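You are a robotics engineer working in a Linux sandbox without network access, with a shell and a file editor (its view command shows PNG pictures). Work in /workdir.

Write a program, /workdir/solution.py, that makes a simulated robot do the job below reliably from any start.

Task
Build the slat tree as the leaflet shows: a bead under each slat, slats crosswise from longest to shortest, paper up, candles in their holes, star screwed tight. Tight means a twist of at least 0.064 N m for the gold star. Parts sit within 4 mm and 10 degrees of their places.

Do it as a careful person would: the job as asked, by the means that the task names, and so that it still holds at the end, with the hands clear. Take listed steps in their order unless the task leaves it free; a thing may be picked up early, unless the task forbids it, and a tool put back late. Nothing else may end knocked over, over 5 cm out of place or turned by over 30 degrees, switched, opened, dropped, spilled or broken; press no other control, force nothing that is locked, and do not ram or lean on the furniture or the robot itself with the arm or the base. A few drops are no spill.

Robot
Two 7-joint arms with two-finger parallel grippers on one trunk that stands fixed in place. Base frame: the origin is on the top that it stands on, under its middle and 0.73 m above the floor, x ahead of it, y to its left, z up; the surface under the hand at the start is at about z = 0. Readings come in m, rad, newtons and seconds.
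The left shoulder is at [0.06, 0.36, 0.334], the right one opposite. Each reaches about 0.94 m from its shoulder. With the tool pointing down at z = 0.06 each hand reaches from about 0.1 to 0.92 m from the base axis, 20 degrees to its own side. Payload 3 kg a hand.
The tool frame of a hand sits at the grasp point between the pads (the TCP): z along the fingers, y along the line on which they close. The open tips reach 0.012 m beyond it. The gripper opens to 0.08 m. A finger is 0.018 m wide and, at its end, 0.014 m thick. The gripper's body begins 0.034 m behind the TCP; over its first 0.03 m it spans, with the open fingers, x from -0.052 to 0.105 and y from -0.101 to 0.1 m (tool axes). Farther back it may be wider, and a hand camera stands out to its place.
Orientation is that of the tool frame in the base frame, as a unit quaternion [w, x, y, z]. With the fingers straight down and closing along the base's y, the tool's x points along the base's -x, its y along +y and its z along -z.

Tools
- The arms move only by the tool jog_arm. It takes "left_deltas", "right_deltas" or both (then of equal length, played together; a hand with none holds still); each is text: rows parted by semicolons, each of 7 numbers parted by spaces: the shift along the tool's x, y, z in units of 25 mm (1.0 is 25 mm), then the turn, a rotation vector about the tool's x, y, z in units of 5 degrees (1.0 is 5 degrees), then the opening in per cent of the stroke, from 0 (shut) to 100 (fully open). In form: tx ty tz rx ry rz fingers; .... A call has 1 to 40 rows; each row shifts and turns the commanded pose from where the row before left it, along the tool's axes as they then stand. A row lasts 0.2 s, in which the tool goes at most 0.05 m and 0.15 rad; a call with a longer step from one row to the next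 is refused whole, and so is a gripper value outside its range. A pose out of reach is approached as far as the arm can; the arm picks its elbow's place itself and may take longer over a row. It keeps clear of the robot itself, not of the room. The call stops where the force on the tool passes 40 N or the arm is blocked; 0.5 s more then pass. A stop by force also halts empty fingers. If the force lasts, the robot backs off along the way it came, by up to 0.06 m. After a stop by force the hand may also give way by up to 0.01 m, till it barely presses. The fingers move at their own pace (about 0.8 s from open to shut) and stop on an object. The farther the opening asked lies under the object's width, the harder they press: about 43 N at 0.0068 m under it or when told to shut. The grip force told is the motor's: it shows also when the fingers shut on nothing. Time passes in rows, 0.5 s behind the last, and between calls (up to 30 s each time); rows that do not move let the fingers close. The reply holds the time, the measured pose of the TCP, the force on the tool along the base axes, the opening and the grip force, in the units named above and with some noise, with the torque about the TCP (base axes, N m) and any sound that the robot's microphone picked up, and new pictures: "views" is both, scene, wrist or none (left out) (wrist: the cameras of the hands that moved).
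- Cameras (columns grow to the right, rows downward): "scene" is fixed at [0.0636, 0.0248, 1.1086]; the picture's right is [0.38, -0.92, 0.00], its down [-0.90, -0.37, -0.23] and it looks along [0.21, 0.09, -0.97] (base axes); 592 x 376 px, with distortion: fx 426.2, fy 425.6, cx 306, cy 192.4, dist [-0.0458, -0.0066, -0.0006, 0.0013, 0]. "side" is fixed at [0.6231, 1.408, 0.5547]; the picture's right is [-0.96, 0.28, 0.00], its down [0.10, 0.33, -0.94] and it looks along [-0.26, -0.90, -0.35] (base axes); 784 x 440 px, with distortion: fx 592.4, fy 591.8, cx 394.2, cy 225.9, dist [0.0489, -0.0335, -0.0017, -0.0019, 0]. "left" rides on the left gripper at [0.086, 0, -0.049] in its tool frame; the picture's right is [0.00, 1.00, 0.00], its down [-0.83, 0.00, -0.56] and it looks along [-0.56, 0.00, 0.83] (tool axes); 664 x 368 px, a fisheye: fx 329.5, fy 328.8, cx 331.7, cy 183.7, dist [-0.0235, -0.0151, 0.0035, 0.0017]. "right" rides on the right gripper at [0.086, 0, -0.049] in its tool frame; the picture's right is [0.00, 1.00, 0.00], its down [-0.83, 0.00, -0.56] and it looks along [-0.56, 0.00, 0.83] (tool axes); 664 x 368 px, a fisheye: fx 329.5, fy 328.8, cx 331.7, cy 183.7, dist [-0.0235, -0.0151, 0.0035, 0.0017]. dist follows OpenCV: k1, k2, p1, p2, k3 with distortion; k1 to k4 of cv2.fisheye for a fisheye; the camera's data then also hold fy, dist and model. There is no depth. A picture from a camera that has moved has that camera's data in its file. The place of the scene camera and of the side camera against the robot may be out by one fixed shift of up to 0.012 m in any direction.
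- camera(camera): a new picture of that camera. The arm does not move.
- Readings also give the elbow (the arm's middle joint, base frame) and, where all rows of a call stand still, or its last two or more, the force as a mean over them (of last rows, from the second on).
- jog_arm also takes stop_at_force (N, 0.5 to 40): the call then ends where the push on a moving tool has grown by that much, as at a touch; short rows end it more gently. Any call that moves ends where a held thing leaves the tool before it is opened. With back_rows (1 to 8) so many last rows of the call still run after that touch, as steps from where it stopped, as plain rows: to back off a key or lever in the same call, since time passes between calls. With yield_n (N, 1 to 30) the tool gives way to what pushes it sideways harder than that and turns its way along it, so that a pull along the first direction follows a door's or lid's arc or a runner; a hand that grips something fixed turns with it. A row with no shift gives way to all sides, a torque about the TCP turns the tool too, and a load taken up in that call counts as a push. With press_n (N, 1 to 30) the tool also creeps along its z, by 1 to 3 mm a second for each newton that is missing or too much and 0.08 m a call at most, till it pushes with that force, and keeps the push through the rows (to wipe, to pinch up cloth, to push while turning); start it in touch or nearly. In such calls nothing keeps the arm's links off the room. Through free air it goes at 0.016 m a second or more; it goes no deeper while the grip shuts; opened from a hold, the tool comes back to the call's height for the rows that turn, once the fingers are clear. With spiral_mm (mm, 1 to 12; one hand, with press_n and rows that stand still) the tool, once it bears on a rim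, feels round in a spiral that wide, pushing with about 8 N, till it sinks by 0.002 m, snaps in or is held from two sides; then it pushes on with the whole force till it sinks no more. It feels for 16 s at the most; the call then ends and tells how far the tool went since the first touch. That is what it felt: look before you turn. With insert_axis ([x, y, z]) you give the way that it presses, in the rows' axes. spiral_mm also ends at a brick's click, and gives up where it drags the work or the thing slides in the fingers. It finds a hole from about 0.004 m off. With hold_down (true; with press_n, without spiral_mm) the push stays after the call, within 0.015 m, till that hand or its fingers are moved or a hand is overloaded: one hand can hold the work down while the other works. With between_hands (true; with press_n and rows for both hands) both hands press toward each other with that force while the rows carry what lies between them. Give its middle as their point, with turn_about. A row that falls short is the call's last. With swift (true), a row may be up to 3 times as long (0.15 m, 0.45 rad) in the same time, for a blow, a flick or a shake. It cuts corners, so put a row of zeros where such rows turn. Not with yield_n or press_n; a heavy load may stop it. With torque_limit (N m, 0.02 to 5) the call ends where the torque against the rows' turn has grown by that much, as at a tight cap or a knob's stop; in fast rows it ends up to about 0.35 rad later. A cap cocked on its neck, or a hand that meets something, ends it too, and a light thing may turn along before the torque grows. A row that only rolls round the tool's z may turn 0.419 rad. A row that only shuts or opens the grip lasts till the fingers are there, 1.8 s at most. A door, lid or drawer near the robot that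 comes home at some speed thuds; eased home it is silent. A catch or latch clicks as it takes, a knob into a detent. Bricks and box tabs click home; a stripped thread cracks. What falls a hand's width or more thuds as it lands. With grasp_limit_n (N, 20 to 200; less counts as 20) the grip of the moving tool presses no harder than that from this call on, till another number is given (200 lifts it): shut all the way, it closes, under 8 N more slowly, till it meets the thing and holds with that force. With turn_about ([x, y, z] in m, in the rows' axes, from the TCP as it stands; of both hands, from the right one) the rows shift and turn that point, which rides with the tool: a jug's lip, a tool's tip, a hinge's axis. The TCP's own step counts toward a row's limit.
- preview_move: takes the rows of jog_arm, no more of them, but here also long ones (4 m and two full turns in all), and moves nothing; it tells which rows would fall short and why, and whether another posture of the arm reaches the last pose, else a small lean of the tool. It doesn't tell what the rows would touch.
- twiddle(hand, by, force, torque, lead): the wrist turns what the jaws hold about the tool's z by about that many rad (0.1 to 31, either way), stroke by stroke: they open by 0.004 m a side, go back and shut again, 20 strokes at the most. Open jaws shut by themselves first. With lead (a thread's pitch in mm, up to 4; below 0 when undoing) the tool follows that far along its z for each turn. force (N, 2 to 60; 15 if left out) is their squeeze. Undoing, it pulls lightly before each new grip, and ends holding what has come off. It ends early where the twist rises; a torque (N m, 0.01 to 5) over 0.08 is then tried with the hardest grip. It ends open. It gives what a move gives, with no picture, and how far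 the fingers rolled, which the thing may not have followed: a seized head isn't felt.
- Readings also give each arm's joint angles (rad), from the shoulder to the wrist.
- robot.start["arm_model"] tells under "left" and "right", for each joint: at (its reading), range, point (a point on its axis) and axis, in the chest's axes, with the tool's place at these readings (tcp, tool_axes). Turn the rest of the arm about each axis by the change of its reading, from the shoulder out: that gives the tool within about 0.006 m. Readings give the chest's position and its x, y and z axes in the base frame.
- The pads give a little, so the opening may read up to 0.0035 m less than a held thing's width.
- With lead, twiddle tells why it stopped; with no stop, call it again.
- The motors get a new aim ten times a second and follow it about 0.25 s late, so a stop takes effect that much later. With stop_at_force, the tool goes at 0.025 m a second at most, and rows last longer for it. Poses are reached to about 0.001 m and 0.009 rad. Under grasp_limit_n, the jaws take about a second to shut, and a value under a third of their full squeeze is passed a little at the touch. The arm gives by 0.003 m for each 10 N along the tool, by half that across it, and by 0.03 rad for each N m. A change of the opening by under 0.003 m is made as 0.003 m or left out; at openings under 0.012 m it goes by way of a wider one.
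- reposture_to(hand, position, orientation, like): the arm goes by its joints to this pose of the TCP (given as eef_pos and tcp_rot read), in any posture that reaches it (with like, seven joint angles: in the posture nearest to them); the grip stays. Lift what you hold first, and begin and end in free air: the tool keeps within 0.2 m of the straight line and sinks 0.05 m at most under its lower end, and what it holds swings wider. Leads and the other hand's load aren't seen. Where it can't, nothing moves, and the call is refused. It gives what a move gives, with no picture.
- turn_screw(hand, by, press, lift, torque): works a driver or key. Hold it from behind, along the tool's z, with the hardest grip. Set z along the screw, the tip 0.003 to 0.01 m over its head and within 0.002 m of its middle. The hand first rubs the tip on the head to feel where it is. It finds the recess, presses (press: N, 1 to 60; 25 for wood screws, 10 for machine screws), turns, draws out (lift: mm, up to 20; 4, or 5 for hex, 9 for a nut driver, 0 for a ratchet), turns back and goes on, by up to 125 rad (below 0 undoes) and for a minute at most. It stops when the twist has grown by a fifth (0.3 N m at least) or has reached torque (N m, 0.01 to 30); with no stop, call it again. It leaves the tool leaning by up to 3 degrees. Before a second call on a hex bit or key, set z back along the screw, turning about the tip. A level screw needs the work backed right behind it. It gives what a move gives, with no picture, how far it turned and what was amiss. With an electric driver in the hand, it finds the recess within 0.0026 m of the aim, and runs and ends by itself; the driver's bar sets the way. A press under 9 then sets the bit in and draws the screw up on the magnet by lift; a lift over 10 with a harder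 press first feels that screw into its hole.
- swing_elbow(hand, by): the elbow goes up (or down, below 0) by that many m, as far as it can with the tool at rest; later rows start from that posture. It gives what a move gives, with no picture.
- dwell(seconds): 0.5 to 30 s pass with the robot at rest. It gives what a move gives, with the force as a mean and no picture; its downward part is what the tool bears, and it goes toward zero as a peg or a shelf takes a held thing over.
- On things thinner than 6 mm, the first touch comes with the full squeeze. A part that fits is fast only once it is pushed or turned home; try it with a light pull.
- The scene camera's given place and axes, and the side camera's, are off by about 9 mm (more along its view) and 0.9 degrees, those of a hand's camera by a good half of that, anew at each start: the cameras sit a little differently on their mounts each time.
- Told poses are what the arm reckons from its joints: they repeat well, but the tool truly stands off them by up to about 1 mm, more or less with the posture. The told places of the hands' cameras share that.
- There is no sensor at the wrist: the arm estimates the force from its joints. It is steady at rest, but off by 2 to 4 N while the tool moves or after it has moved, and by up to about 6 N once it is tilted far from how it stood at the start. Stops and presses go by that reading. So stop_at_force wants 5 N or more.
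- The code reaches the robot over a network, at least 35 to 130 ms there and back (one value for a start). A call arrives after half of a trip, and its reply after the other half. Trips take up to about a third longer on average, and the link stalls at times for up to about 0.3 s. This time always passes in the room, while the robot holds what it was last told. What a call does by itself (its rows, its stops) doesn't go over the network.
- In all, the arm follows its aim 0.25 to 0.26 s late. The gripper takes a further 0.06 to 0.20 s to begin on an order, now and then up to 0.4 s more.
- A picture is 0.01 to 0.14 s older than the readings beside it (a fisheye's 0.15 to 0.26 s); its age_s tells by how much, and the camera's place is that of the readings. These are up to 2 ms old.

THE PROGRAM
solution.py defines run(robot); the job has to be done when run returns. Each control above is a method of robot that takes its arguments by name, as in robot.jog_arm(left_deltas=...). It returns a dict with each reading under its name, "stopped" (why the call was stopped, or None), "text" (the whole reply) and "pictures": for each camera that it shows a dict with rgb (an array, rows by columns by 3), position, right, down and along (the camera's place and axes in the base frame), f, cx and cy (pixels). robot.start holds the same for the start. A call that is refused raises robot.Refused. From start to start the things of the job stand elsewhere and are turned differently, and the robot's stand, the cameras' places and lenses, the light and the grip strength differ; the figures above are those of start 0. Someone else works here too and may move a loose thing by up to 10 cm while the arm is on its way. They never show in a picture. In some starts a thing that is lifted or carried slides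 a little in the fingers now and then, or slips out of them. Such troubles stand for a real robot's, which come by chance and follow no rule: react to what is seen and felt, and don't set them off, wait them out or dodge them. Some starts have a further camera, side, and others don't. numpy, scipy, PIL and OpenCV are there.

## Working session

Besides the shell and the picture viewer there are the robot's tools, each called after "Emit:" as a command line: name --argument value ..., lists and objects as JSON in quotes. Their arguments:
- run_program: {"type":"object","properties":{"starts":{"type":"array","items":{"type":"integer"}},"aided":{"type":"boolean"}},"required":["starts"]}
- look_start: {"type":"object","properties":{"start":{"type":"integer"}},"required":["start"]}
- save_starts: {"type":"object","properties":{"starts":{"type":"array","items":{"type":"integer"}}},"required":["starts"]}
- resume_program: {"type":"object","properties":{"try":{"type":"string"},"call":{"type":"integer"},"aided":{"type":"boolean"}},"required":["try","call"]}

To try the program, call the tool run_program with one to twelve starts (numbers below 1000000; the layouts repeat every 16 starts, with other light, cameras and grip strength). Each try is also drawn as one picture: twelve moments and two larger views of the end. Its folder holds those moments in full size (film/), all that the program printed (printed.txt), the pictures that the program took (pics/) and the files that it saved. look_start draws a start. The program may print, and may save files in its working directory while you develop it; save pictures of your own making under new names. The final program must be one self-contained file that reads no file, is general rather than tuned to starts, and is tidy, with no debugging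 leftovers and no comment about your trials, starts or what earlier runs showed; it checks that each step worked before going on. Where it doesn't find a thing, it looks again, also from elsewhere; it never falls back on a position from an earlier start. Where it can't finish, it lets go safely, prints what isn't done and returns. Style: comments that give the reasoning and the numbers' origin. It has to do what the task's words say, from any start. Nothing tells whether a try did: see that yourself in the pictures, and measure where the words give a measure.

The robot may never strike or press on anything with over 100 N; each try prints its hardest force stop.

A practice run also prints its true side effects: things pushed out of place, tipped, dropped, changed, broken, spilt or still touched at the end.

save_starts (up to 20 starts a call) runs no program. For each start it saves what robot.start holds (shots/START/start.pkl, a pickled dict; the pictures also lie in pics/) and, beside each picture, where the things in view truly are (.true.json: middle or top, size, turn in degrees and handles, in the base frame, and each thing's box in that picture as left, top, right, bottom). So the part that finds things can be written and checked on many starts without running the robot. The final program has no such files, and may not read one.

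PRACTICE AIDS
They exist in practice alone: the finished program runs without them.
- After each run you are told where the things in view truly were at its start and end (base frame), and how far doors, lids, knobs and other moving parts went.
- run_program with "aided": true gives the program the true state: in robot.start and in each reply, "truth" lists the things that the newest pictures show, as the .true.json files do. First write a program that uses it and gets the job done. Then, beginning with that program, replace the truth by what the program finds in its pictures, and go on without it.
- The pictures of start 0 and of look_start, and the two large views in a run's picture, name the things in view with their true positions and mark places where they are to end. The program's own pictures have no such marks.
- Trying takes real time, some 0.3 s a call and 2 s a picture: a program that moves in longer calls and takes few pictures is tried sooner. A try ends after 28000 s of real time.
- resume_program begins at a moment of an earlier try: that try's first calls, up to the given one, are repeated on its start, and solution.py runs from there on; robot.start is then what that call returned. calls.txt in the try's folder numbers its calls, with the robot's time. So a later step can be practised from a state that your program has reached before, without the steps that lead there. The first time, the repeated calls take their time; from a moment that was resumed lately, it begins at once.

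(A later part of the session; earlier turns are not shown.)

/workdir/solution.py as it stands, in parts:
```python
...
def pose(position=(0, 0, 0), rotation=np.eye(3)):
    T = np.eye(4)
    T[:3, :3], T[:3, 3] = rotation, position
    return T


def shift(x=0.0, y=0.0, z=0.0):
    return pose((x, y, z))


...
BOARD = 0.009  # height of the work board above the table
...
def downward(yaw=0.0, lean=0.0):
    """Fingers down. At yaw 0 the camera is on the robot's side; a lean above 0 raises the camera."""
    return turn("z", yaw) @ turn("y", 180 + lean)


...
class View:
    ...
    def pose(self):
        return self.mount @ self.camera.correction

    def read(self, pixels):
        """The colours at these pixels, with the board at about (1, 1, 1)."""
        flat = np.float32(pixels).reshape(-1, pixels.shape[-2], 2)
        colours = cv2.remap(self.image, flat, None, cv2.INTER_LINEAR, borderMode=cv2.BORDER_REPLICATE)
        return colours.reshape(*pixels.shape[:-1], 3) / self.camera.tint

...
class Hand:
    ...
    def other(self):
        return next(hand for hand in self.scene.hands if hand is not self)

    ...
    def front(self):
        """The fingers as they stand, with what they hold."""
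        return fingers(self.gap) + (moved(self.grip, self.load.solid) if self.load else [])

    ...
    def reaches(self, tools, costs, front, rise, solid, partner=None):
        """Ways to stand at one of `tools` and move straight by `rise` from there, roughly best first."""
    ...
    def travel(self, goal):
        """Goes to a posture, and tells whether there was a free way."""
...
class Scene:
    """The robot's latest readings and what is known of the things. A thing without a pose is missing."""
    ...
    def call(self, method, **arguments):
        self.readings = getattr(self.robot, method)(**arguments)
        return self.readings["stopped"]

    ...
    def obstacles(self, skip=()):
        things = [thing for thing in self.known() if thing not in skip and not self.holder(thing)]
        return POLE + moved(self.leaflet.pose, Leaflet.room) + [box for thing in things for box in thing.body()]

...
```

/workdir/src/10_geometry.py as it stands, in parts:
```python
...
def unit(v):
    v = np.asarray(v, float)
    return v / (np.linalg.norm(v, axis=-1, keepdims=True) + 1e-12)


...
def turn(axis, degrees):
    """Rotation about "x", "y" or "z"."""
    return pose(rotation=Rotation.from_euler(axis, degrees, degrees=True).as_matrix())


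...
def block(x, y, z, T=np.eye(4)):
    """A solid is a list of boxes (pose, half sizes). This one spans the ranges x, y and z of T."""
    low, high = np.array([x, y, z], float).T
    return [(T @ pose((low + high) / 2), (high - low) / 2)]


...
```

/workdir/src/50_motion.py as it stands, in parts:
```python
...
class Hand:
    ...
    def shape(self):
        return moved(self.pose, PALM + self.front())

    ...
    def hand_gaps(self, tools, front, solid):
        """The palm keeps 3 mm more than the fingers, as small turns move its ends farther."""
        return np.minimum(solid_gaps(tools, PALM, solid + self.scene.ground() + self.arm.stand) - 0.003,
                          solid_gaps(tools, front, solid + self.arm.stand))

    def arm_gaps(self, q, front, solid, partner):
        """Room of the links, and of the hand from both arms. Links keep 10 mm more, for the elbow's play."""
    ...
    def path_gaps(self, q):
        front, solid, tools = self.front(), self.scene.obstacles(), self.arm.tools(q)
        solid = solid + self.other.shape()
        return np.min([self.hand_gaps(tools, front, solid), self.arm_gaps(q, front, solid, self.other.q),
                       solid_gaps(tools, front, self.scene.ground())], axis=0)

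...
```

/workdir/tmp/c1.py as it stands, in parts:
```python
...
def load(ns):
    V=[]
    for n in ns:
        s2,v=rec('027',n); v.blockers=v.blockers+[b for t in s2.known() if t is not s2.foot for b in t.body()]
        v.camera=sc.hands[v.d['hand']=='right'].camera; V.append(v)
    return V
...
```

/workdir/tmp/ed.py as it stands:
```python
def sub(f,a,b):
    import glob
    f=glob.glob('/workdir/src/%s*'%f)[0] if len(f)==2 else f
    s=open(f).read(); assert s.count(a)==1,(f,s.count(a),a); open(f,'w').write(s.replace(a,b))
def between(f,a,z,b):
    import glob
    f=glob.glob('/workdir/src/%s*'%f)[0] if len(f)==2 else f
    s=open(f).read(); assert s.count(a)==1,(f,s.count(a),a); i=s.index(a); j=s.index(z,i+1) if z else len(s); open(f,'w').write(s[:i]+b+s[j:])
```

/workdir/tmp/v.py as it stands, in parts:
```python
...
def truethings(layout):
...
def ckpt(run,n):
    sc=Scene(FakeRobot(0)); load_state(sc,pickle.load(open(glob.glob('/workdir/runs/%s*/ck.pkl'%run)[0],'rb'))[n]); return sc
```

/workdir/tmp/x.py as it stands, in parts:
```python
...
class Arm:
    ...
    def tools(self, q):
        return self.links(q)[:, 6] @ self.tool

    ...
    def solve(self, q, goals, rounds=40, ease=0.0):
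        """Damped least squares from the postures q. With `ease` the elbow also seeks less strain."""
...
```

```bash
cd /workdir && cut -c1-210 runs/028_start51/log.txt | grep -v "       off" | head -60; ls runs/028_start51/film
```

```text
   #1 jog_ l t=1 [419.7 -12.2 420.1] F [-0.2 -0.6  1.7] Tz -0.09 gap 79.9  
   #2 jog_ r t=3 [ 419.6 -482.3  420.2] F [0.7 2.  0.9] Tz -0.04 gap 79.9  
   #3 jog_ l t=5 [331.  299.9 419.6] F [-0.1 -1.9  2. ] Tz -0.14 gap 79.9  
   #5 camera left
   #6 jog_ r t=9 [ 329.6 -299.9  419.9] F [-0.1  2.1  0.9] Tz -0.16 gap 79.9  
   #8 camera right
   #9 repo r t=11 [ 400.5 -329.7  399.9] F [-1.1 -0.7  0.6] Tz -0.19 gap 79.9  
   #10 repo l t=13 [355.2 179.9 342.3] F [-0.6 -0.8  0.5] Tz -0.05 gap 79.9  
   #12 camera left
   #13 repo l t=18 [317.7  87.2 329.3] F [ 0.1 -0.7  0.3] Tz -0.02 gap 79.9  
   #15 camera left
   #16 repo l t=26 [369.1 167.4 340.5] F [ 2.  -0.3  1.6] Tz -0.01 gap 79.9  
   #18 camera left
   #19 repo l t=31 [333.1 188.6 343.3] F [-1.1 -2.9 -1.1] Tz -0.06 gap 79.9  
   #21 camera left
   #22 repo l t=35 [468.7 497.6 392.3] F [-0.1 -3.   0.1] Tz -0.04 gap 79.9 STOP stopped (left hand): the arm was blocked; the commanded pose is now the measured one 
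  TROUBLE the left arm was stopped on its way: stopped (left hand): the arm was blocked; the commanded pose is now the measured one
   #23 repo l t=37 [354.2 180.2 342.2] F [-0.1 -0.9  0.9] Tz -0.12 gap 79.9  
   #25 camera left
   #26 repo l t=41 [317.4  87.1 329.6] F [0.3 0.  1.4] Tz -0.03 gap 79.9  
   #28 camera left
   #29 repo l t=50 [369.7 166.9 340.6] F [-0.2 -0.2  1.4] Tz -0.07 gap 79.9  
   #31 camera left
   #32 repo l t=55 [333.  188.3 342.7] F [-1.  -1.4 -0.1] Tz -0.01 gap 79.9  
   #34 camera left
   #35 repo l t=59 [469.1 499.7 389.6] F [-0.5 -1.8  0. ] Tz -0.04 gap 79.9 STOP stopped (left hand): the arm was blocked (hand on something outside); the commanded pose is now the measured o 
  TROUBLE the left arm was stopped on its way: stopped (left hand): the arm was blocked (hand on something outside); the commanded pose is now the measured one
   #36 repo l t=60 [353.8 180.  342.3] F [ 0.5 -0.9  0.2] Tz -0.11 gap 79.9  
   #38 camera left
   #39 repo l t=65 [317.8  87.3 329.8] F [ 0.3 -0.5  0.7] Tz -0.06 gap 79.9  
   #41 camera left
   #42 repo l t=73 [369.5 167.4 340.3] F [1.4 0.4 2.5] Tz -0.09 gap 79.9  
   #44 camera left
   #45 repo l t=78 [332.5 189.2 343. ] F [ 0.8 -2.2  0.4] Tz 0.01 gap 79.9  
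   #47 camera left
   #48 repo l t=82 [470.4 494.4 391.8] F [ 0.9 -0.4 -0.4] Tz -0.04 gap 79.9 STOP stopped (left hand): the force on the tool passed its limit at 89 N (the readings are from after the stop); th 
  TROUBLE the left arm was stopped on its way: stopped (left hand): the force on the tool passed its limit at 89 N (the readings are from after the stop); the commanded pose is now the measured one
   #49 repo l t=84 [354.9 180.2 342.2] F [-0.2  0.5  0.3] Tz 0.05 gap 79.9  
   #51 camera left
   #52 repo l t=88 [317.8  86.9 329. ] F [-0.2 -0.6  2.4] Tz -0.06 gap 79.9  
   #54 camera left
   #55 repo l t=97 [369.6 167.9 340.6] F [ 1.1 -2.4  3.2] Tz -0.06 gap 79.9  
   #57 camera left
   #58 repo l t=102 [332.3 188.4 343.2] F [ 0.2 -2.2 -0.1] Tz 0.00 gap 79.9  
   #60 camera left
   #61 repo l t=106 [469.8 500.  389.5] F [-1.3 -0.1  1.2] Tz 0.06 gap 79.9 STOP stopped (left hand): the arm was blocked (hand on something outside); the commanded pose is now the measured o 
  TROUBLE the left arm was stopped on its way: stopped (left hand): the arm was blocked (hand on something outside); the commanded pose is now the measured one
   #62 repo l t=108 [354.3 180.4 342.4] F [-0.3 -0.6 -0.1] Tz -0.14 gap 79.9  
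   #64 camera left
   #65 repo l t=112 [317.9  87.4 328.8] F [ 1.1 -1.9 -0.3] Tz -0.09 gap 79.9  
   #67 camera left
   #68 repo l t=120 [369.  167.2 340.8] F [ 1.6 -1.7  3.4] Tz -0.06 gap 79.9  
   #70 camera left
   #71 repo l t=126 [332.5 189.3 343.4] F [-1.1 -3.2  0.2] Tz -0.05 gap 79.9  
   #73 camera left
   #74 repo l t=129 [469.  498.  391.6] F [-0.9 -2.5  1.5] Tz -0.11 gap 79.9 STOP stopped (left hand): the arm was blocked; the commanded pose is now the measured one 
  TROUBLE the left arm was stopped on its way: stopped (left hand): the arm was blocked; the commanded pose is now the measured one
   #75 repo l t=131 [354.5 180.4 342.5] F [ 0.  -1.6 -0.3] Tz -0.17 gap 79.9  
   #77 camera left
   #78 repo l t=136 [317.3  87.  329.3] F [ 0.3 -0.9  2.7] Tz -0.06 gap 79.9  
00_0s.png
01_11s.png
02_26s.png
03_42s.png
04_55s.png
05_66s.png
06_78s.png
07_89s.png
08_102s.png
09_127s.png
10_144s.png
11_154s.png
```

View /workdir/runs/028_start51/film.png

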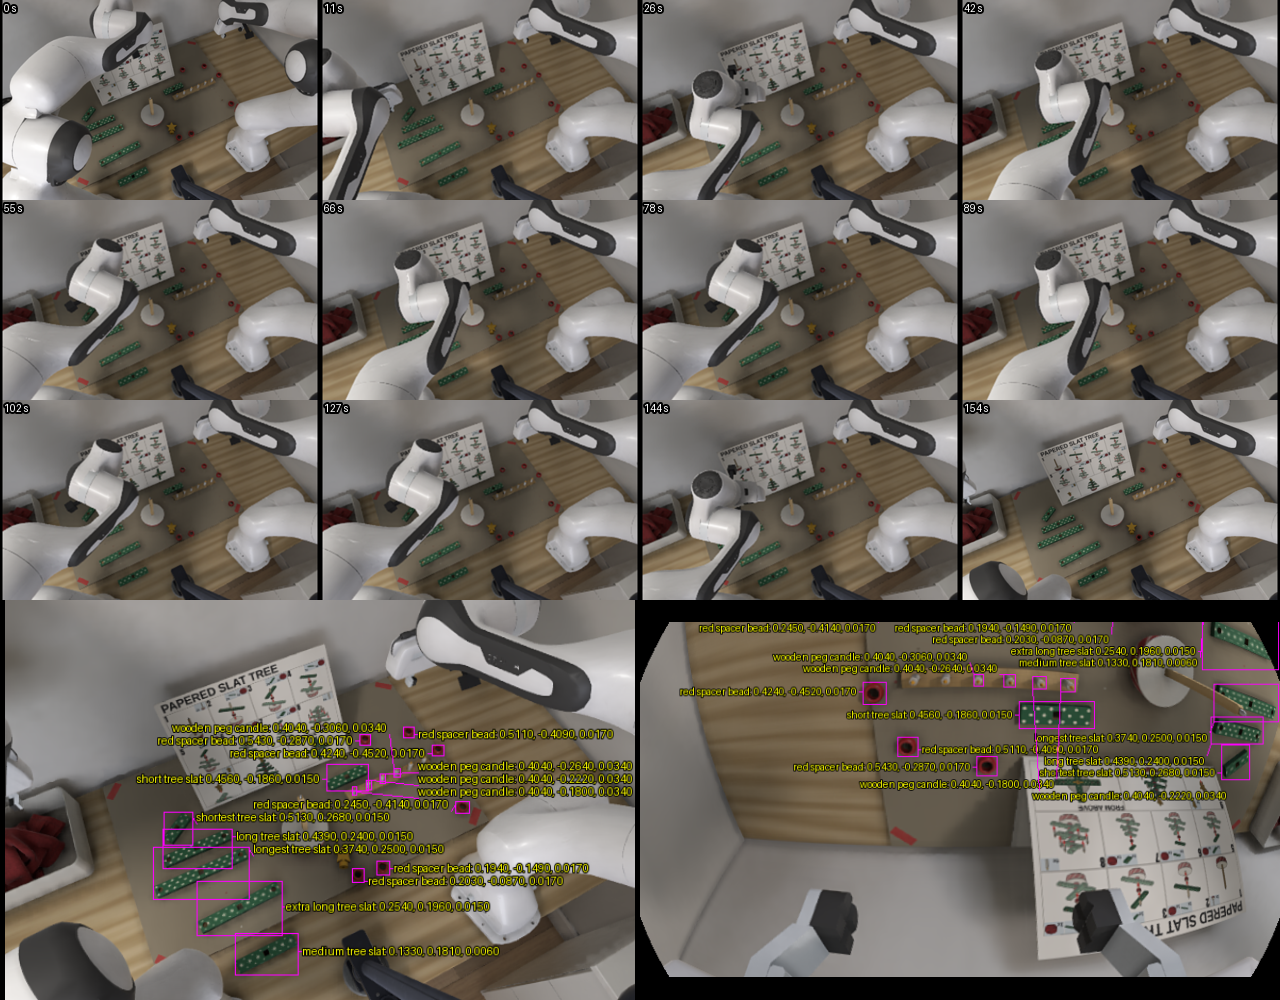

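```bash
cd /workdir && ls shots/*/pics/*side.png; python - <<'E'
import pickle,glob,numpy as np
np.set_printoptions(precision=3,suppress=True)
for i in range(16):
    s=pickle.load(open(f'shots/{i}/start.pkl','rb'))
    print(i,s['left_eef_pos'],s['right_eef_pos'],[(k,np.round(p['position'],2).tolist()) for k,p in s['pictures'].items() if k in('side','scene')])
E
```

```text
shots/0/pics/000_side.png
shots/1/pics/000_side.png
shots/10/pics/000_side.png
shots/11/pics/000_side.png
shots/12/pics/000_side.png
shots/13/pics/000_side.png
shots/14/pics/000_side.png
shots/15/pics/000_side.png
shots/2/pics/000_side.png
shots/3/pics/000_side.png
shots/4/pics/000_side.png
shots/5/pics/000_side.png
shots/6/pics/000_side.png
shots/7/pics/000_side.png
shots/8/pics/000_side.png
shots/9/pics/000_side.png
0 [0.5965, 0.3581, 0.3186] [0.6411, -0.2146, 0.3467] [('scene', [0.06, 0.02, 1.11]), ('side', [0.62, 1.41, 0.55])]
1 [0.6288, 0.2826, 0.3435] [0.5437, -0.1191, 0.3423] [('scene', [0.08, -0.06, 1.04]), ('side', [-0.01, 1.06, 0.49])]
2 [0.5026, 0.2314, 0.3248] [0.5035, -0.1919, 0.2942] [('scene', [0.07, -0.07, 1.07]), ('side', [0.31, 1.07, 0.39])]
3 [0.606, -0.0339, 0.3617] [0.405, -0.4962, 0.3753] [('scene', [-0.09, -0.01, 0.87]), ('side', [0.35, 0.77, 0.56])]
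4 [0.4896, 0.2785, 0.3556] [0.5358, -0.2501, 0.2995] [('scene', [0.34, 0.24, 1.49]), ('side', [-0.38, -0.45, 0.51])]
5 [0.5538, 0.1699, 0.3672] [0.5588, -0.2118, 0.2899] [('scene', [0.42, 0.12, 1.09]), ('side', [0.02, 1.01, 0.39])]
6 [0.5262, 0.4182, 0.3046] [0.5513, -0.0965, 0.3229] [('scene', [0.03, 0.13, 1.1]), ('side', [0.2, 1.38, 0.58])]
7 [0.4995, 0.4492, 0.3315] [0.5837, -0.0877, 0.2661] [('scene', [0.11, -0.01, 1.02]), ('side', [0.54, 1.04, 0.55])]
8 [0.5068, 0.4406, 0.3119] [0.4855, -0.0064, 0.2885] [('scene', [0.04, 0.14, 1.09]), ('side', [0.03, 1.06, 0.55])]
9 [0.4361, 0.5104, 0.3677] [0.6351, 0.0642, 0.2989] [('scene', [0.06, 0.02, 1.06]), ('side', [0.12, 1.15, 0.4])]
10 [0.5418, 0.1398, 0.2791] [0.5916, -0.3013, 0.356] [('scene', [-0.05, -0.05, 1.17]), ('side', [0.46, 1.09, 0.59])]
11 [0.5878, 0.3713, 0.354] [0.615, -0.1855, 0.3206] [('scene', [0.38, 0.31, 1.12]), ('side', [0.03, 1.05, 0.47])]
12 [0.6149, 0.1255, 0.3111] [0.5011, -0.2834, 0.2819] [('scene', [0.08, -0.01, 1.09]), ('side', [0.6, 0.98, 0.39])]
13 [0.5635, 0.2883, 0.2959] [0.5693, -0.3003, 0.298] [('scene', [0.09, -0.11, 1.08]), ('side', [-0.18, 1.3, 0.39])]
14 [0.6024, 0.134, 0.3446] [0.5652, -0.336, 0.3667] [('scene', [0.02, -0.03, 1.14]), ('side', [0.46, 0.98, 0.58])]
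15 [0.5256, 0.197, 0.3487] [0.5715, -0.3027, 0.3526] [('scene', [0.03, 0.12, 1.05]), ('side', [0.03, 0.9, 0.53])]
```

View /workdir/start0/pics/000_side.png

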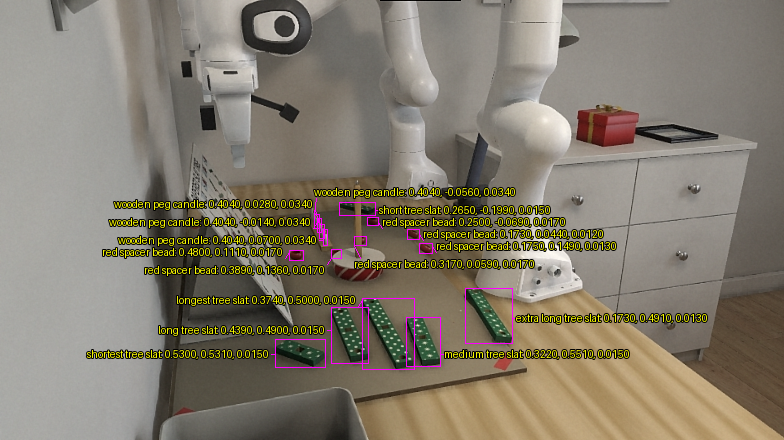

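```bash
cd /workdir && python - <<'E'
import pickle,cv2,numpy as np
ims=[]
for i in (4,13,1,6,11,8):
    s=pickle.load(open(f'shots/{i}/start.pkl','rb')); im=s['pictures']['side']['rgb'][:,:,::-1]
    im=cv2.resize(im,(784,440)); cv2.putText(im,str(i),(5,20),0,.7,(0,255,255),2); ims.append(im)
cv2.imwrite('tmp/a.png',np.vstack([np.hstack(ims[i:i+2]) for i in (0,2,4)]))
E
```

```text
(no output)
```

View /workdir/tmp/a.png

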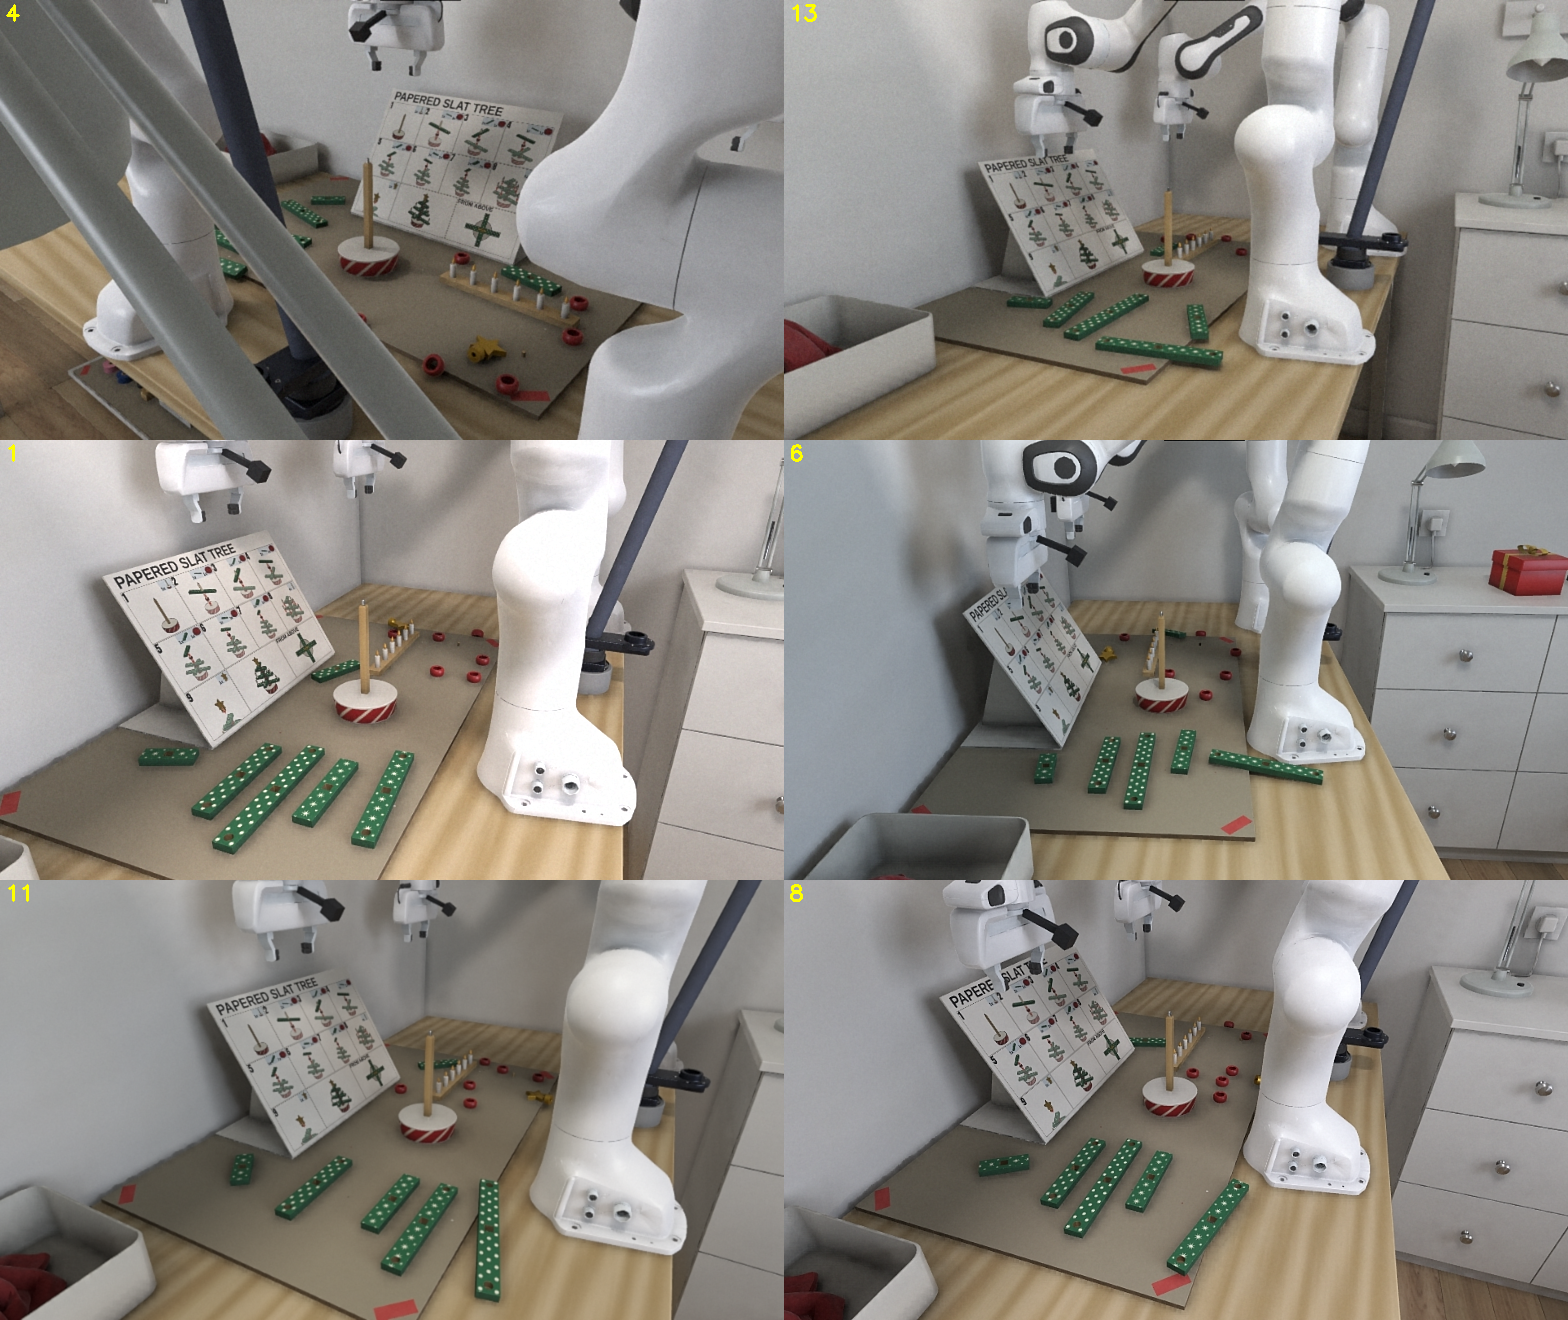

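```bash
cd /workdir && cat src/*.py > solution.py && cat >> solution.py <<'E'

import pickle
def run(robot):
    sc=Scene(robot); sc.leaflet.pose=shift(.5296,.230,BOARD)
    L,R=sc.hands; n=0
    for h,spots in ((L,[((.36,.45,.45),(0,45,90)),((.25,.62,.40),(0,45,100,150))]),(R,[((.36,-.2,.45),(0,-45,-90)),((.25,-.1,.5),(-60,-110))])):
        for p,yaws in spots:
            for yaw in yaws:
                T=pose(p)@downward(yaw,-62)
                r=next(h.reaches(T[None],[0],h.front(),np.zeros(3),sc.obstacles(),h.other.q),None)
                if not r or not h.travel(r.posture): print('no',p,yaw); continue
                sc.call('dwell',seconds=.5); pic=robot.camera(camera=h.name)['pictures'][h.name]
                pickle.dump(pic,open('p%d.pkl'%n,'wb')); n+=1
E
python -c "import ast;ast.parse(open('solution.py').read())"
```

```text
(no output)
```

Emit:
run_program --starts '[0]'

```text
start 0: the program ran to its end; ended at 46 s after 25 calls; force stops 0; side effects: none; picture: runs/029_start0/film.png
truly, at the start (base frame, m): red spacer bead middle [0.317, 0.059, 0.017], turned -56.0 degrees; longest tree slat middle [0.374, 0.5, 0.015], turned -90.0 degrees; red spacer bead middle [0.173, 0.044, 0.012], turned 54.0 degrees; extra long tree slat middle [0.173, 0.491, 0.013], turned 82.0 degrees; red spacer bead middle [0.389, 0.136, 0.017], turned 84.0 degrees; long tree slat middle [0.439, 0.49, 0.015], turned -90.0 degrees; red spacer bead middle [0.175, 0.149, 0.013], turned -88.0 degrees; medium tree slat middle [0.322, 0.551, 0.015], turned -97.0 degrees; red spacer bead middle [0.25, -0.069, 0.017], turned -70.0 degrees; short tree slat middle [0.265, -0.199, 0.015], turned 127.0 degrees; red spacer bead middle [0.48, 0.111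, 0.017], turned -25.0 degrees; shortest tree slat middle [0.53, 0.531, 0.015], turned 132.0 degrees; wooden peg candle middle [0.404, 0.07, 0.034], turned -90.0 degrees; wooden peg candle middle [0.404, 0.028, 0.034], turned -90.0 degrees; wooden peg candle middle [0.404, -0.014, 0.034], turned -90.0 degrees; wooden peg candle middle [0.404, -0.056, 0.034], turned -90.0 degrees
truly, at the end (base frame, m): red spacer bead middle [0.317, 0.059, 0.017], turned -56.0 degrees; longest tree slat middle [0.374, 0.5, 0.015], turned -90.0 degrees; red spacer bead middle [0.173, 0.044, 0.012], turned 54.0 degrees; extra long tree slat middle [0.173, 0.491, 0.013], turned 82.0 degrees; red spacer bead middle [0.389, 0.136, 0.017], turned 84.0 degrees; long tree slat middle [0.439, 0.49, 0.015], turned -90.0 degrees; red spacer bead middle [0.175, 0.149, 0.013], turned -88.0 degrees; medium tree slat middle [0.322, 0.551, 0.015], turned -97.0 degrees; red spacer bead middle [0.25, -0.069, 0.017], turned -70.0 degrees; short tree slat middle [0.265, -0.199, 0.015], turned 127.0 degrees; red spacer bead middle [0.48, 0.111, 0.017], turned -25.0 degrees; shortest tree slat middle [0.53, 0.531, 0.015], turned 132.0 degrees; wooden peg candle middle [0.404, 0.07, 0.034], turned -90.0 degrees; wooden peg candle middle [0.404, 0.028, 0.034], turned -90.0 degrees; wooden peg candle middle [0.404, -0.014, 0.034], turned -90.0 degrees; wooden peg candle middle [0.404, -0.056, 0.034], turned -90.0 degrees
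no (0.36, 0.45, 0.45) 0
no (0.25, 0.62, 0.4) 45
no (0.36, -0.2, 0.45) 0
no (0.25, -0.1, 0.5) -60
no (0.25, -0.1, 0.5) -110
```

```bash
cd /workdir && python - <<'E'
import pickle,cv2,numpy as np,glob
ims=[]
for f in sorted(glob.glob('runs/029_start0/p*.pkl')):
    p=pickle.load(open(f,'rb')); im=p['rgb'][:,:,::-1][::-1,::-1].copy()
    cv2.putText(im,f[-6:-4]+str(np.round(p['position'],2))+str(np.round(p['along'],1)),(5,20),0,.5,(0,255,255),1); ims.append(im)
while len(ims)%2: ims.append(0*ims[0])
cv2.imwrite('tmp/a.png',np.vstack([np.hstack(ims[i:i+2]) for i in range(0,len(ims),2)]))
E
```

```text
(no output)
```

View /workdir/tmp/a.png

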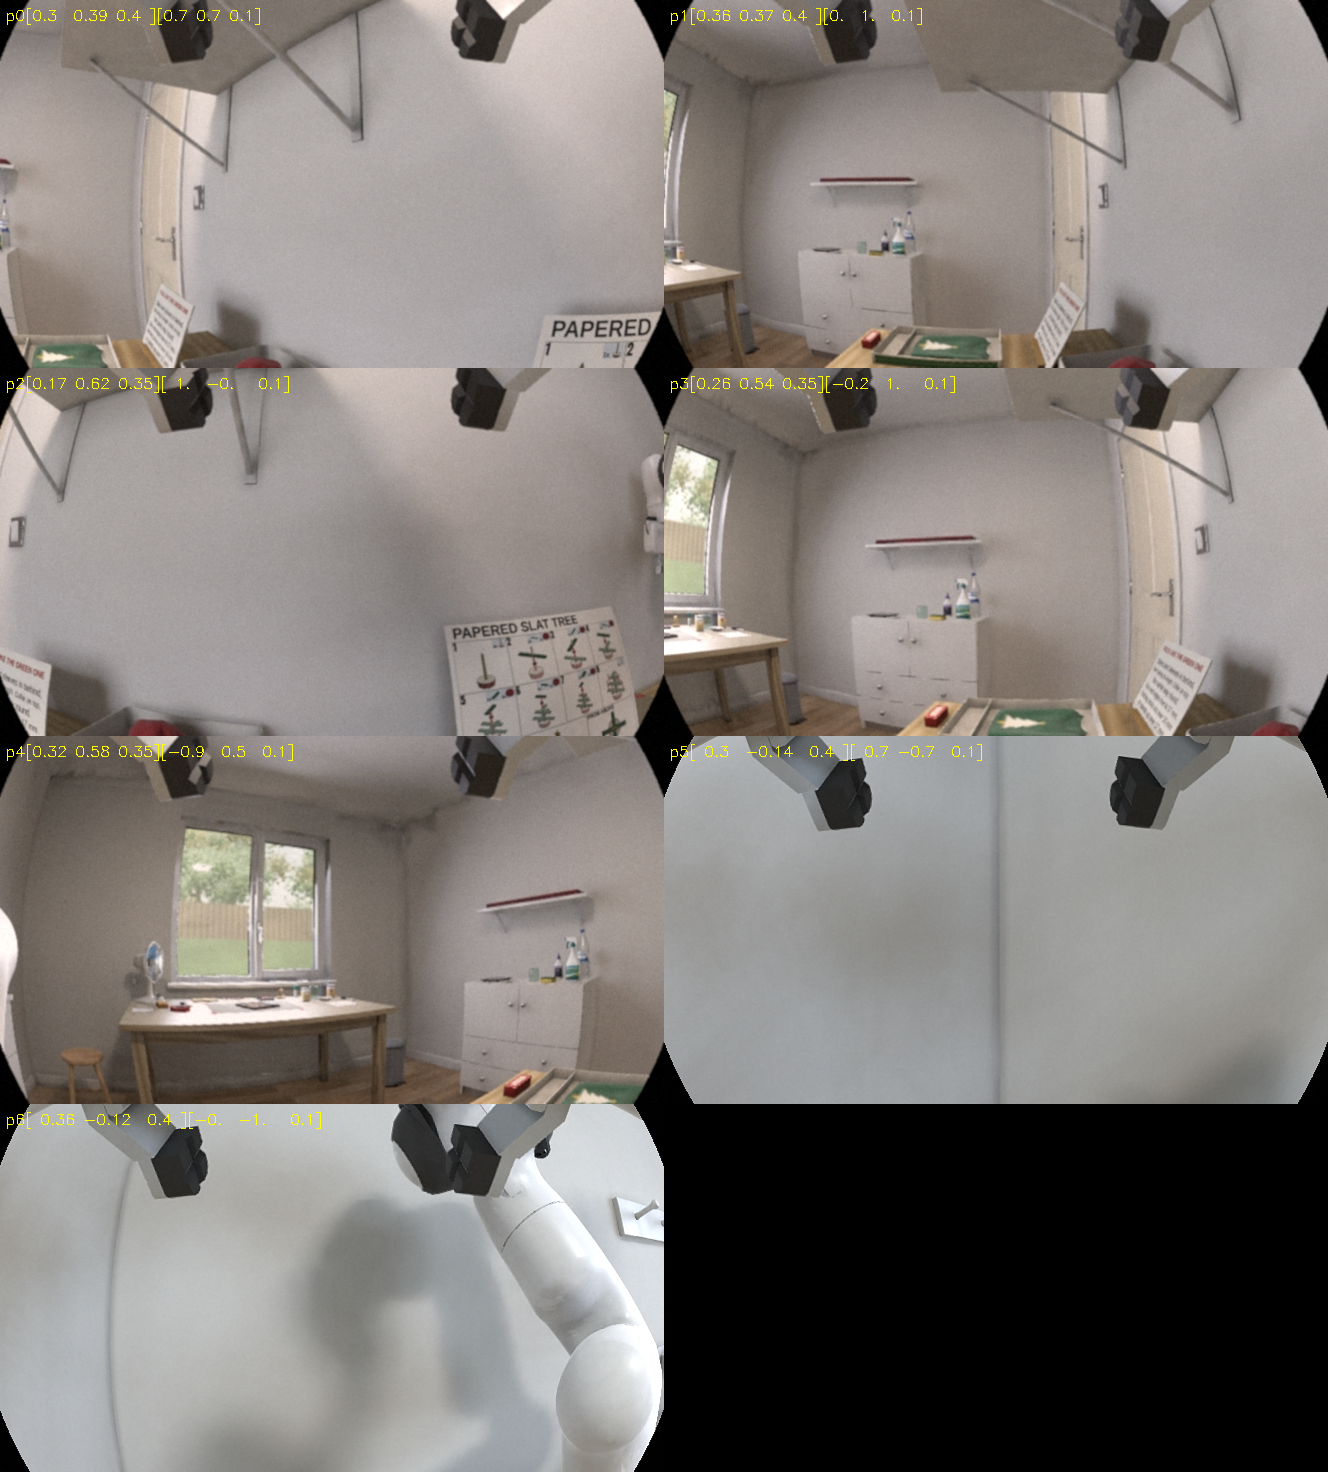

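```bash
cd /workdir && cat > tmp/tri2.py <<'E'
import pickle,cv2,numpy as np
np.set_printoptions(precision=3,suppress=True)
def ray(run,n,x,y):
    p=pickle.load(open(f'runs/{run}/p{n}.pkl','rb')); K=np.array([[p['f'],0,p['cx']],[0,p['fy'],p['cy']],[0,0,1]])
    u=cv2.fisheye.undistortPoints(np.array([[[663.-x,367.-y]]]),K,np.array(p['dist']))[0,0]
    d=np.array([p['right'],p['down'],p['along']]).T@np.r_[u,1]; return np.array(p['position']),d/np.linalg.norm(d)
def tri(run,*obs):
    A=0;b=0
    for o in obs:
        c,d=ray(run,*o); M=np.eye(3)-np.outer(d,d); A=A+M; b=b+M@c
    return np.linalg.solve(A,b)
def onplane(run,o,ax,v):
    c,d=ray(run,*o); return c+d*(v-c[ax])/d[ax]
if __name__=='__main__':
    L=np.array([.5296,.230,.009]); r='029_start0'
    for n,o in dict(b1=[(0,358,137),(1,574,119),(2,250,113)],b2=[(0,226,167),(1,461,165),(2,61,131),(3,567,130)],b2top=[(0,93,62),(1,309,82),(3,390,37)],corner=[(0,62,67),(1,278,91),(3,350,52)],wallc=[(0,218,94),(1,441,92)]).items():
        print(n,tri(r,*o)-L, onplane(r,o[0],0,.73)-L)
    print('b1 top',onplane(r,(0,357,14),0,.73)-L)
    for o in ((6,614,95),(6,620,131),(6,663,104),(6,663,137)): print('peg',onplane(r,o,1,-.56)-L)
    for o in ((2,130,342),(2,265,358)): print('bin',onplane(r,o,0,.72)-L)
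E
python tmp/tri2.py
```

```text
b1 [0.233 0.546 0.539] [0.2   0.522 0.53 ]
b2 [0.231 1.074 0.544] [0.2   1.021 0.535]
b2top [-0.238  1.039  0.786] [  0.2   -27.869 -12.147]
corner [-0.344  1.124  0.794] [ 0.2   -3.476 -1.122]
wallc [0.196 1.108 0.793] [0.2   1.12  0.795]
b1 top [0.2   0.514 0.79 ]
peg [-0.76  -0.79   0.621]
peg [-0.755 -0.79   0.542]
peg [-1.016 -0.79   0.638]
peg [-0.971 -0.79   0.547]
bin [0.19  0.803 0.067]
bin [0.19  0.507 0.08 ]
```

```bash
cd /workdir
python - <<'E'
import sys; sys.argv=['']
exec(open('tmp/v.py').read())
LF={}
for l in range(16):
    B,S,C=truethings(l); LF[l]=C[0].place+[.1256,.16,0]; print(l,LF[l][:2]*1000,len(C),np.degrees(np.arctan2(*(C[0].place-C[-1].place)[:2])).round(1),end=' | ')
def ray(l,x,y):
    p=pickle.load(open(f'shots/{l}/start.pkl','rb'))['pictures']['side']; h,w=p['rgb'].shape[:2]; K=np.array([[p['f'],0,p['cx']],[0,p['fy'],p['cy']],[0,0,1]])
    u=cv2.undistortPoints(np.array([[[x*w/784,y*h/440]]]),K,np.array(p['dist']))[0,0]; d=np.array([p['right'],p['down'],p['along']]).T@np.r_[u,1]; return np.array(p['position'])-LF[l],unit(d)
def tri(*obs):
    A=0;b=0
    for o in obs: c,d=ray(*o); M=np.eye(3)-np.outer(d,d); A=A+M; b=b+M@c
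    return np.linalg.solve(A,b)
print('\nlamp',tri((13,752,68),(6,672,30),(0,555,40)),'dresser corner',tri((13,671,222),(6,602,165),(1,704,160),(8,675,115)))
E
cut -c1-230 runs/028_start0/log.txt | grep -n -E "cams|tree|TROUBLE|STEP|way|surveyed|STOP|==" | head -70
```

```text
0 [529.6 230. ] 4 0.0 | 1 [529.6 280. ] 4 0.0 | 2 [529.6 180. ] 4 0.0 | 3 [529.6 -20. ] 4 0.0 | 4 [529.6 230. ] 4 0.0 | 5 [529.6 180. ] 4 0.0 | 6 [479.6 230. ] 4 0.0 | 7 [529.6 280. ] 4 0.0 | 8 [479.6 280. ] 4 0.0 | 9 [529.6 280. ] 4 0.0 | 10 [479.6 230. ] 4 0.0 | 11 [529.6 280. ] 4 0.0 | 12 [529.6 180. ] 4 0.0 | 13 [529.6 180. ] 4 0.0 | 14 [529.6 130. ] 4 0.0 | 15 [529.6 130. ] 4 0.0 | 
lamp [-0.88 -0.45  0.44] dresser corner [-0.76 -0.47  0.11]
64:     cams [ 1.8 -5.9  3.2  1.1 -2.3  4.3] [-0.8  1.6  1.5 -9.1 -0.7  1.8] [359.3 229.8   8.7]
74:     cams [ 1.2 -5.8  3.6  0.7 -2.   5.2] [-0.8  1.6  1.5 -9.1 -0.7  1.8] [359.5 229.8   8.7]
75:     cams [ 1.2 -5.8  3.6  0.7 -2.   5.2] [-0.8  1.6  1.5 -9.1 -0.7  1.8] [359.5 229.8   8.7]
85:     cams [ 1.2 -5.8  3.6  0.7 -2.   5.2] [-1.4  1.4  2.  -9.5 -0.4  2.7] [358.7 229.    8.7]
86:     tree 16 0.94/14.45 [359.3 229.6   8.6] h-0.3 tilt 0.09 
107:  surveyed 119s missing [] 0 0
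108:STEP 0 0 call 59 t=127 real 119 cpu 36
109:     way bead 0.8s right cost 3.6 grasp 0.0 lean 0 yaw -41
128:     tree 1 0.91/1.00 [358.4 228.9   8.9] h-0.4 tilt 0.08 held-rod(tool) [ 0.1 44.4  0.2] grip [ 2.7 -1.   3.6]
137:     tree 1 0.88/0.95 [358.3 229.    9.1] h-0.5 tilt 0.08 
139:STEP 1 0 call 79 t=162 real 149 cpu 38
140:     way bead 0.2s right cost 2.5 grasp 0.0 lean 0 yaw 24
141:     way bead 0.2s right cost 2.9 grasp 0.0 lean 0 yaw 32
142:     way bead 0.5s right cost 5.4 grasp 3.3 lean 15 yaw 179
143:     way 230 mm slat 1.5s left cost 5.0 grasp 0.0 lean 0 yaw -90
164:     tree 1 0.85/0.18 [359.6 230.1   8.9] h-0.5 tilt 0.05 held-rod(tool) [-1.9 44.3 -0.1] grip [7.4 0.5 7.3]
168:     tree 2 0.90/0.88 [359.3 229.8   8.5] h-0.6 tilt 0.07 held-rod(tool) [-1.2 44.6 -0.1] grip [7.5 0.6 7. ]
177:     tree 1 0.92/0.45 [359.7 230.4   9.1] h-0.6 tilt 0.10 
179:STEP 2 0 call 105 t=206 real 195 cpu 43
180:     way bead 0.5s right cost 4.4 grasp 0.0 lean 0 yaw 24
200:     tree 1 0.93/0.61 [358.4 228.8   9.2] h-0.5 tilt 0.01 held-rod(tool) [-0.2 45.   0.2] grip [ 2.9 -0.8  4.5]
204:     tree 2 0.91/1.19 [358.4 228.8   9.2] h-0.4 tilt 0.02 held-rod(tool) [ 0.  45.   0.2] grip [ 3.  -0.9  4.3]
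213:     tree 1 0.91/0.57 [358.3 228.9   9.2] h-0.3 tilt 0.01 
215:STEP 3 0 call 130 t=248 real 241 cpu 45
216:     way bead 0.2s right cost 3.0 grasp 0.0 lean 0 yaw 32
217:     way bead 0.5s right cost 5.3 grasp 3.3 lean 15 yaw 179
218:     way 200 mm slat 0.6s left cost 8.1 grasp 3.4 lean 41 yaw 70
219:  TROUBLE no free way for the right arm
220:  TROUBLE no free way for the right arm
221:  TROUBLE no free way for the right arm
222:  TROUBLE no free way for the right arm
223:  TROUBLE no free way for the right arm
224:  TROUBLE no free way for the right arm
```

```bash
cd /workdir && python - <<'E'
exec(open('tmp/ed.py').read())
between('20','    room = (block((0.2, 0.4)',None,'''    # Triangulated from the hand cameras: back wall, right wall, bin, the wall shelf over it, the shelf's
    # slanting brackets, and the dresser with lamp and peg rail behind the right arm.
    room = (block((0.2, 0.4), (-1, 1.2), (-0.1, 1.2)) + block((-1.2, 0.4), (-1, -0.8), (-0.1, 1.2))
            + block((-0.05, 0.2), (0.46, 0.8), (0, 0.15)) + block((-0.37, 0.2), (0.39, 1.2), (0.78, 0.9))
            + block((-0.55, 0), (0.49, 1.1), (-0.02, 0.2), shift(0.2, 0, 0.53) @ turn("y", 30.5))
            + block((-1.4, -0.74), (-0.8, -0.33), (-0.1, 0.66)))
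''')
E
sed -n 180,230p runs/028_start0/log.txt | cut -c1-200
cat > tmp/t.py <<'E'
exec(open('/workdir/tmp/v.py').read())
sc=ckpt('028_start0',130); L,R=sc.hands
for h in sc.hands: print(h.name,h.pose[:3,3],h.q,h.rest,h.path_gaps(np.array([h.q,h.rest])))
q=np.linspace(R.q,R.rest,12); tools=R.arm.tools(q); solid=sc.obstacles()+L.shape()
print(R.hand_gaps(tools,R.front(),solid)*1000,R.arm_gaps(q,R.front(),solid,L.q)*1000)
E
python tmp/t.py
```

```text
     way bead 0.5s right cost 4.4 grasp 0.0 lean 0 yaw 24
   #106 repo l t=210 [347.3 749.7 419.6] F [ 0.7 -0.5  0.9] Tz 0.02 gap 43.3  
   #107 repo l t=213 [-240.6  739.3  420.2] F [ 2.  -0.7  1. ] Tz -0.11 gap 43.3  
   #108 repo r t=215 [481.8 110.3 199.7] F [1.  1.5 0.1] Tz 0.13 gap 42.7  
   #109 repo r t=216 [482.4 110.7  82.9] F [ 1.5 -0.6 -0.3] Tz 0.17 gap 42.7  
   #111 camera right
     fit bead True 0.98/1.00 [481.3 110.6  15.1] h94.8 ERR [ 1.3 -0.4 -1.9] tilt 3/0
   #112 jog_ r t=218 [482.3 110.5  82.7] F [0.8 1.  0.8] Tz 0.12 gap 42.7  
       off [ 0.3 -0.1  0.2] 0.4 roll 76
   #113 jog_ r t=221 [482.3 110.6  22.7] F [ 2.4 -0.8 -0.9] Tz -0.03 gap 42.7 stop_=10  
       off [0.3 0.  0.2] 0.3 roll 77
   #114 jog_ r t=223 [481.4 110.3  22.3] F [ 2.8 -0.5 -1.1] Tz -0.04 gap 29.1  
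   #115 jog_ r t=224 [482.  110.   82.1] F [ 0.3  0.4 -0.9] Tz 0.05 gap 29.1  
       off [-0.  -0.6 -0.4] 0.3 roll 77
   #116 repo r t=226 [360.6 230.3 309.9] F [0.6 0.2 0.9] Tz 0.09 gap 29.1  
   #117 repo r t=227 [360.9 230.8 244.8] F [ 2.9 -0.9 -0.9] Tz 0.05 gap 29.1  
   #118 jog_ r t=228 [349.7 274.2 244.9] F [ 2.4 -1.2 -0.1] Tz -0.07 gap 29.1  
       off [ 0.1 -0.1  0.2] 0.4 roll 97
   #120 camera right
     fit bead True 0.79/0.96 0.79/0.96 0.80/0.96 0.79/0.96 0.79/0.93 0.79/0.96 0.81/0.95 0.78/0.96..15 [347.3 272.4 240.5] h89.7 ERR [-0.7 -1.6  1.5] tilt 1/0
     tree 1 0.93/0.61 [358.4 228.8   9.2] h-0.5 tilt 0.01 held-rod(tool) [-0.2 45.   0.2] grip [ 2.9 -0.8  4.5]
   #121 repo l t=234 [373.1 729.4 419.8] F [ 1.7 -0.4  1.7] Tz 0.07 gap 43.3  
   #122 repo l t=237 [468.7 151.6 332.6] F [0.8 0.4 1.8] Tz 0.01 gap 43.3  
   #124 camera left
     tree 2 0.91/1.19 [358.4 228.8   9.2] h-0.4 tilt 0.02 held-rod(tool) [ 0.  45.   0.2] grip [ 3.  -0.9  4.3]
   #125 jog_ r t=239 [360.7 230.3 243.1] F [ 2.2  1.  -0.3] Tz 0.01 gap 29.1  
       off [-0.5 -0.1 -0.2] 0.2 roll 94
   #126 jog_ r t=243 [361.2 230.3 193.9] F [1.6 0.3 0.8] Tz 0.11 gap 29.1 stop_=6  
       off [-0.  -0.1  0.6] 0.2 roll 94
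   #127 jog_ r t=244 [361.3 230.2 193.8] F [ 2.2 -0.9  1.2] Tz 0.09 gap 43.0  thud
   #128 jog_ r t=247 [350. 274. 243.] F [ 1.6 -1.3  0.5] Tz 0.05 gap 43.0  
       off [-0.2 -0.  -0.1] 0.5 roll 97
   #130 camera right
     tree 1 0.91/0.57 [358.3 228.9   9.2] h-0.3 tilt 0.01 
     fit bead True 0.87/0.39 [359.2 228.6  79.5] h89.7 ERR [ 0.2 -1.4  0.5] tilt 0/0
STEP 3 0 call 130 t=248 real 241 cpu 45
     way bead 0.2s right cost 3.0 grasp 0.0 lean 0 yaw 32
     way bead 0.5s right cost 5.3 grasp 3.3 lean 15 yaw 179
     way 200 mm slat 0.6s left cost 8.1 grasp 3.4 lean 41 yaw 70
  TROUBLE no free way for the right arm
  TROUBLE no free way for the right arm
  TROUBLE no free way for the right arm
  TROUBLE no free way for the right arm
  TROUBLE no free way for the right arm
  TROUBLE no free way for the right arm
   #131 repo l t=281 [373.7 729.  419.5] F [ 1.   0.1 -0.2] Tz -0.01 gap 43.3  
   #132 repo l t=284 [-240.7  739.9  420.1] F [ 0.3 -2.1 -0.1] Tz -0.06 gap 43.3  
   #133 repo r t=287 [ 400.1 -330.2  399.8] F [ 1.8 -0.6  1.5] Tz -0.03 gap 43.0  
END real 364 cpu 140 calls 133
left [0.47 0.15 0.33] [ 0.25  0.07  0.26  1.94 -0.07  1.66 -3.24] [-2.24 -0.24  0.    2.11 -0.    1.27 -0.  ] [0.04 0.04]
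right [0.35 0.27 0.24] [ 1.12  0.55  0.02  1.51 -0.01  1.1   0.9 ] [ 0.09 -0.69  0.    2.53  0.    1.3   0.09] [0.01 0.01]
[ 14.06 -11.36 -63.82 -72.   -50.   -50.16  -5.42  37.    37.    37.    37.    37.  ] [ 35.98  13.78 -57.41 -82.63 -79.4  -30.08  -5.03  44.77  78.74  69.77  38.93   9.64]
```

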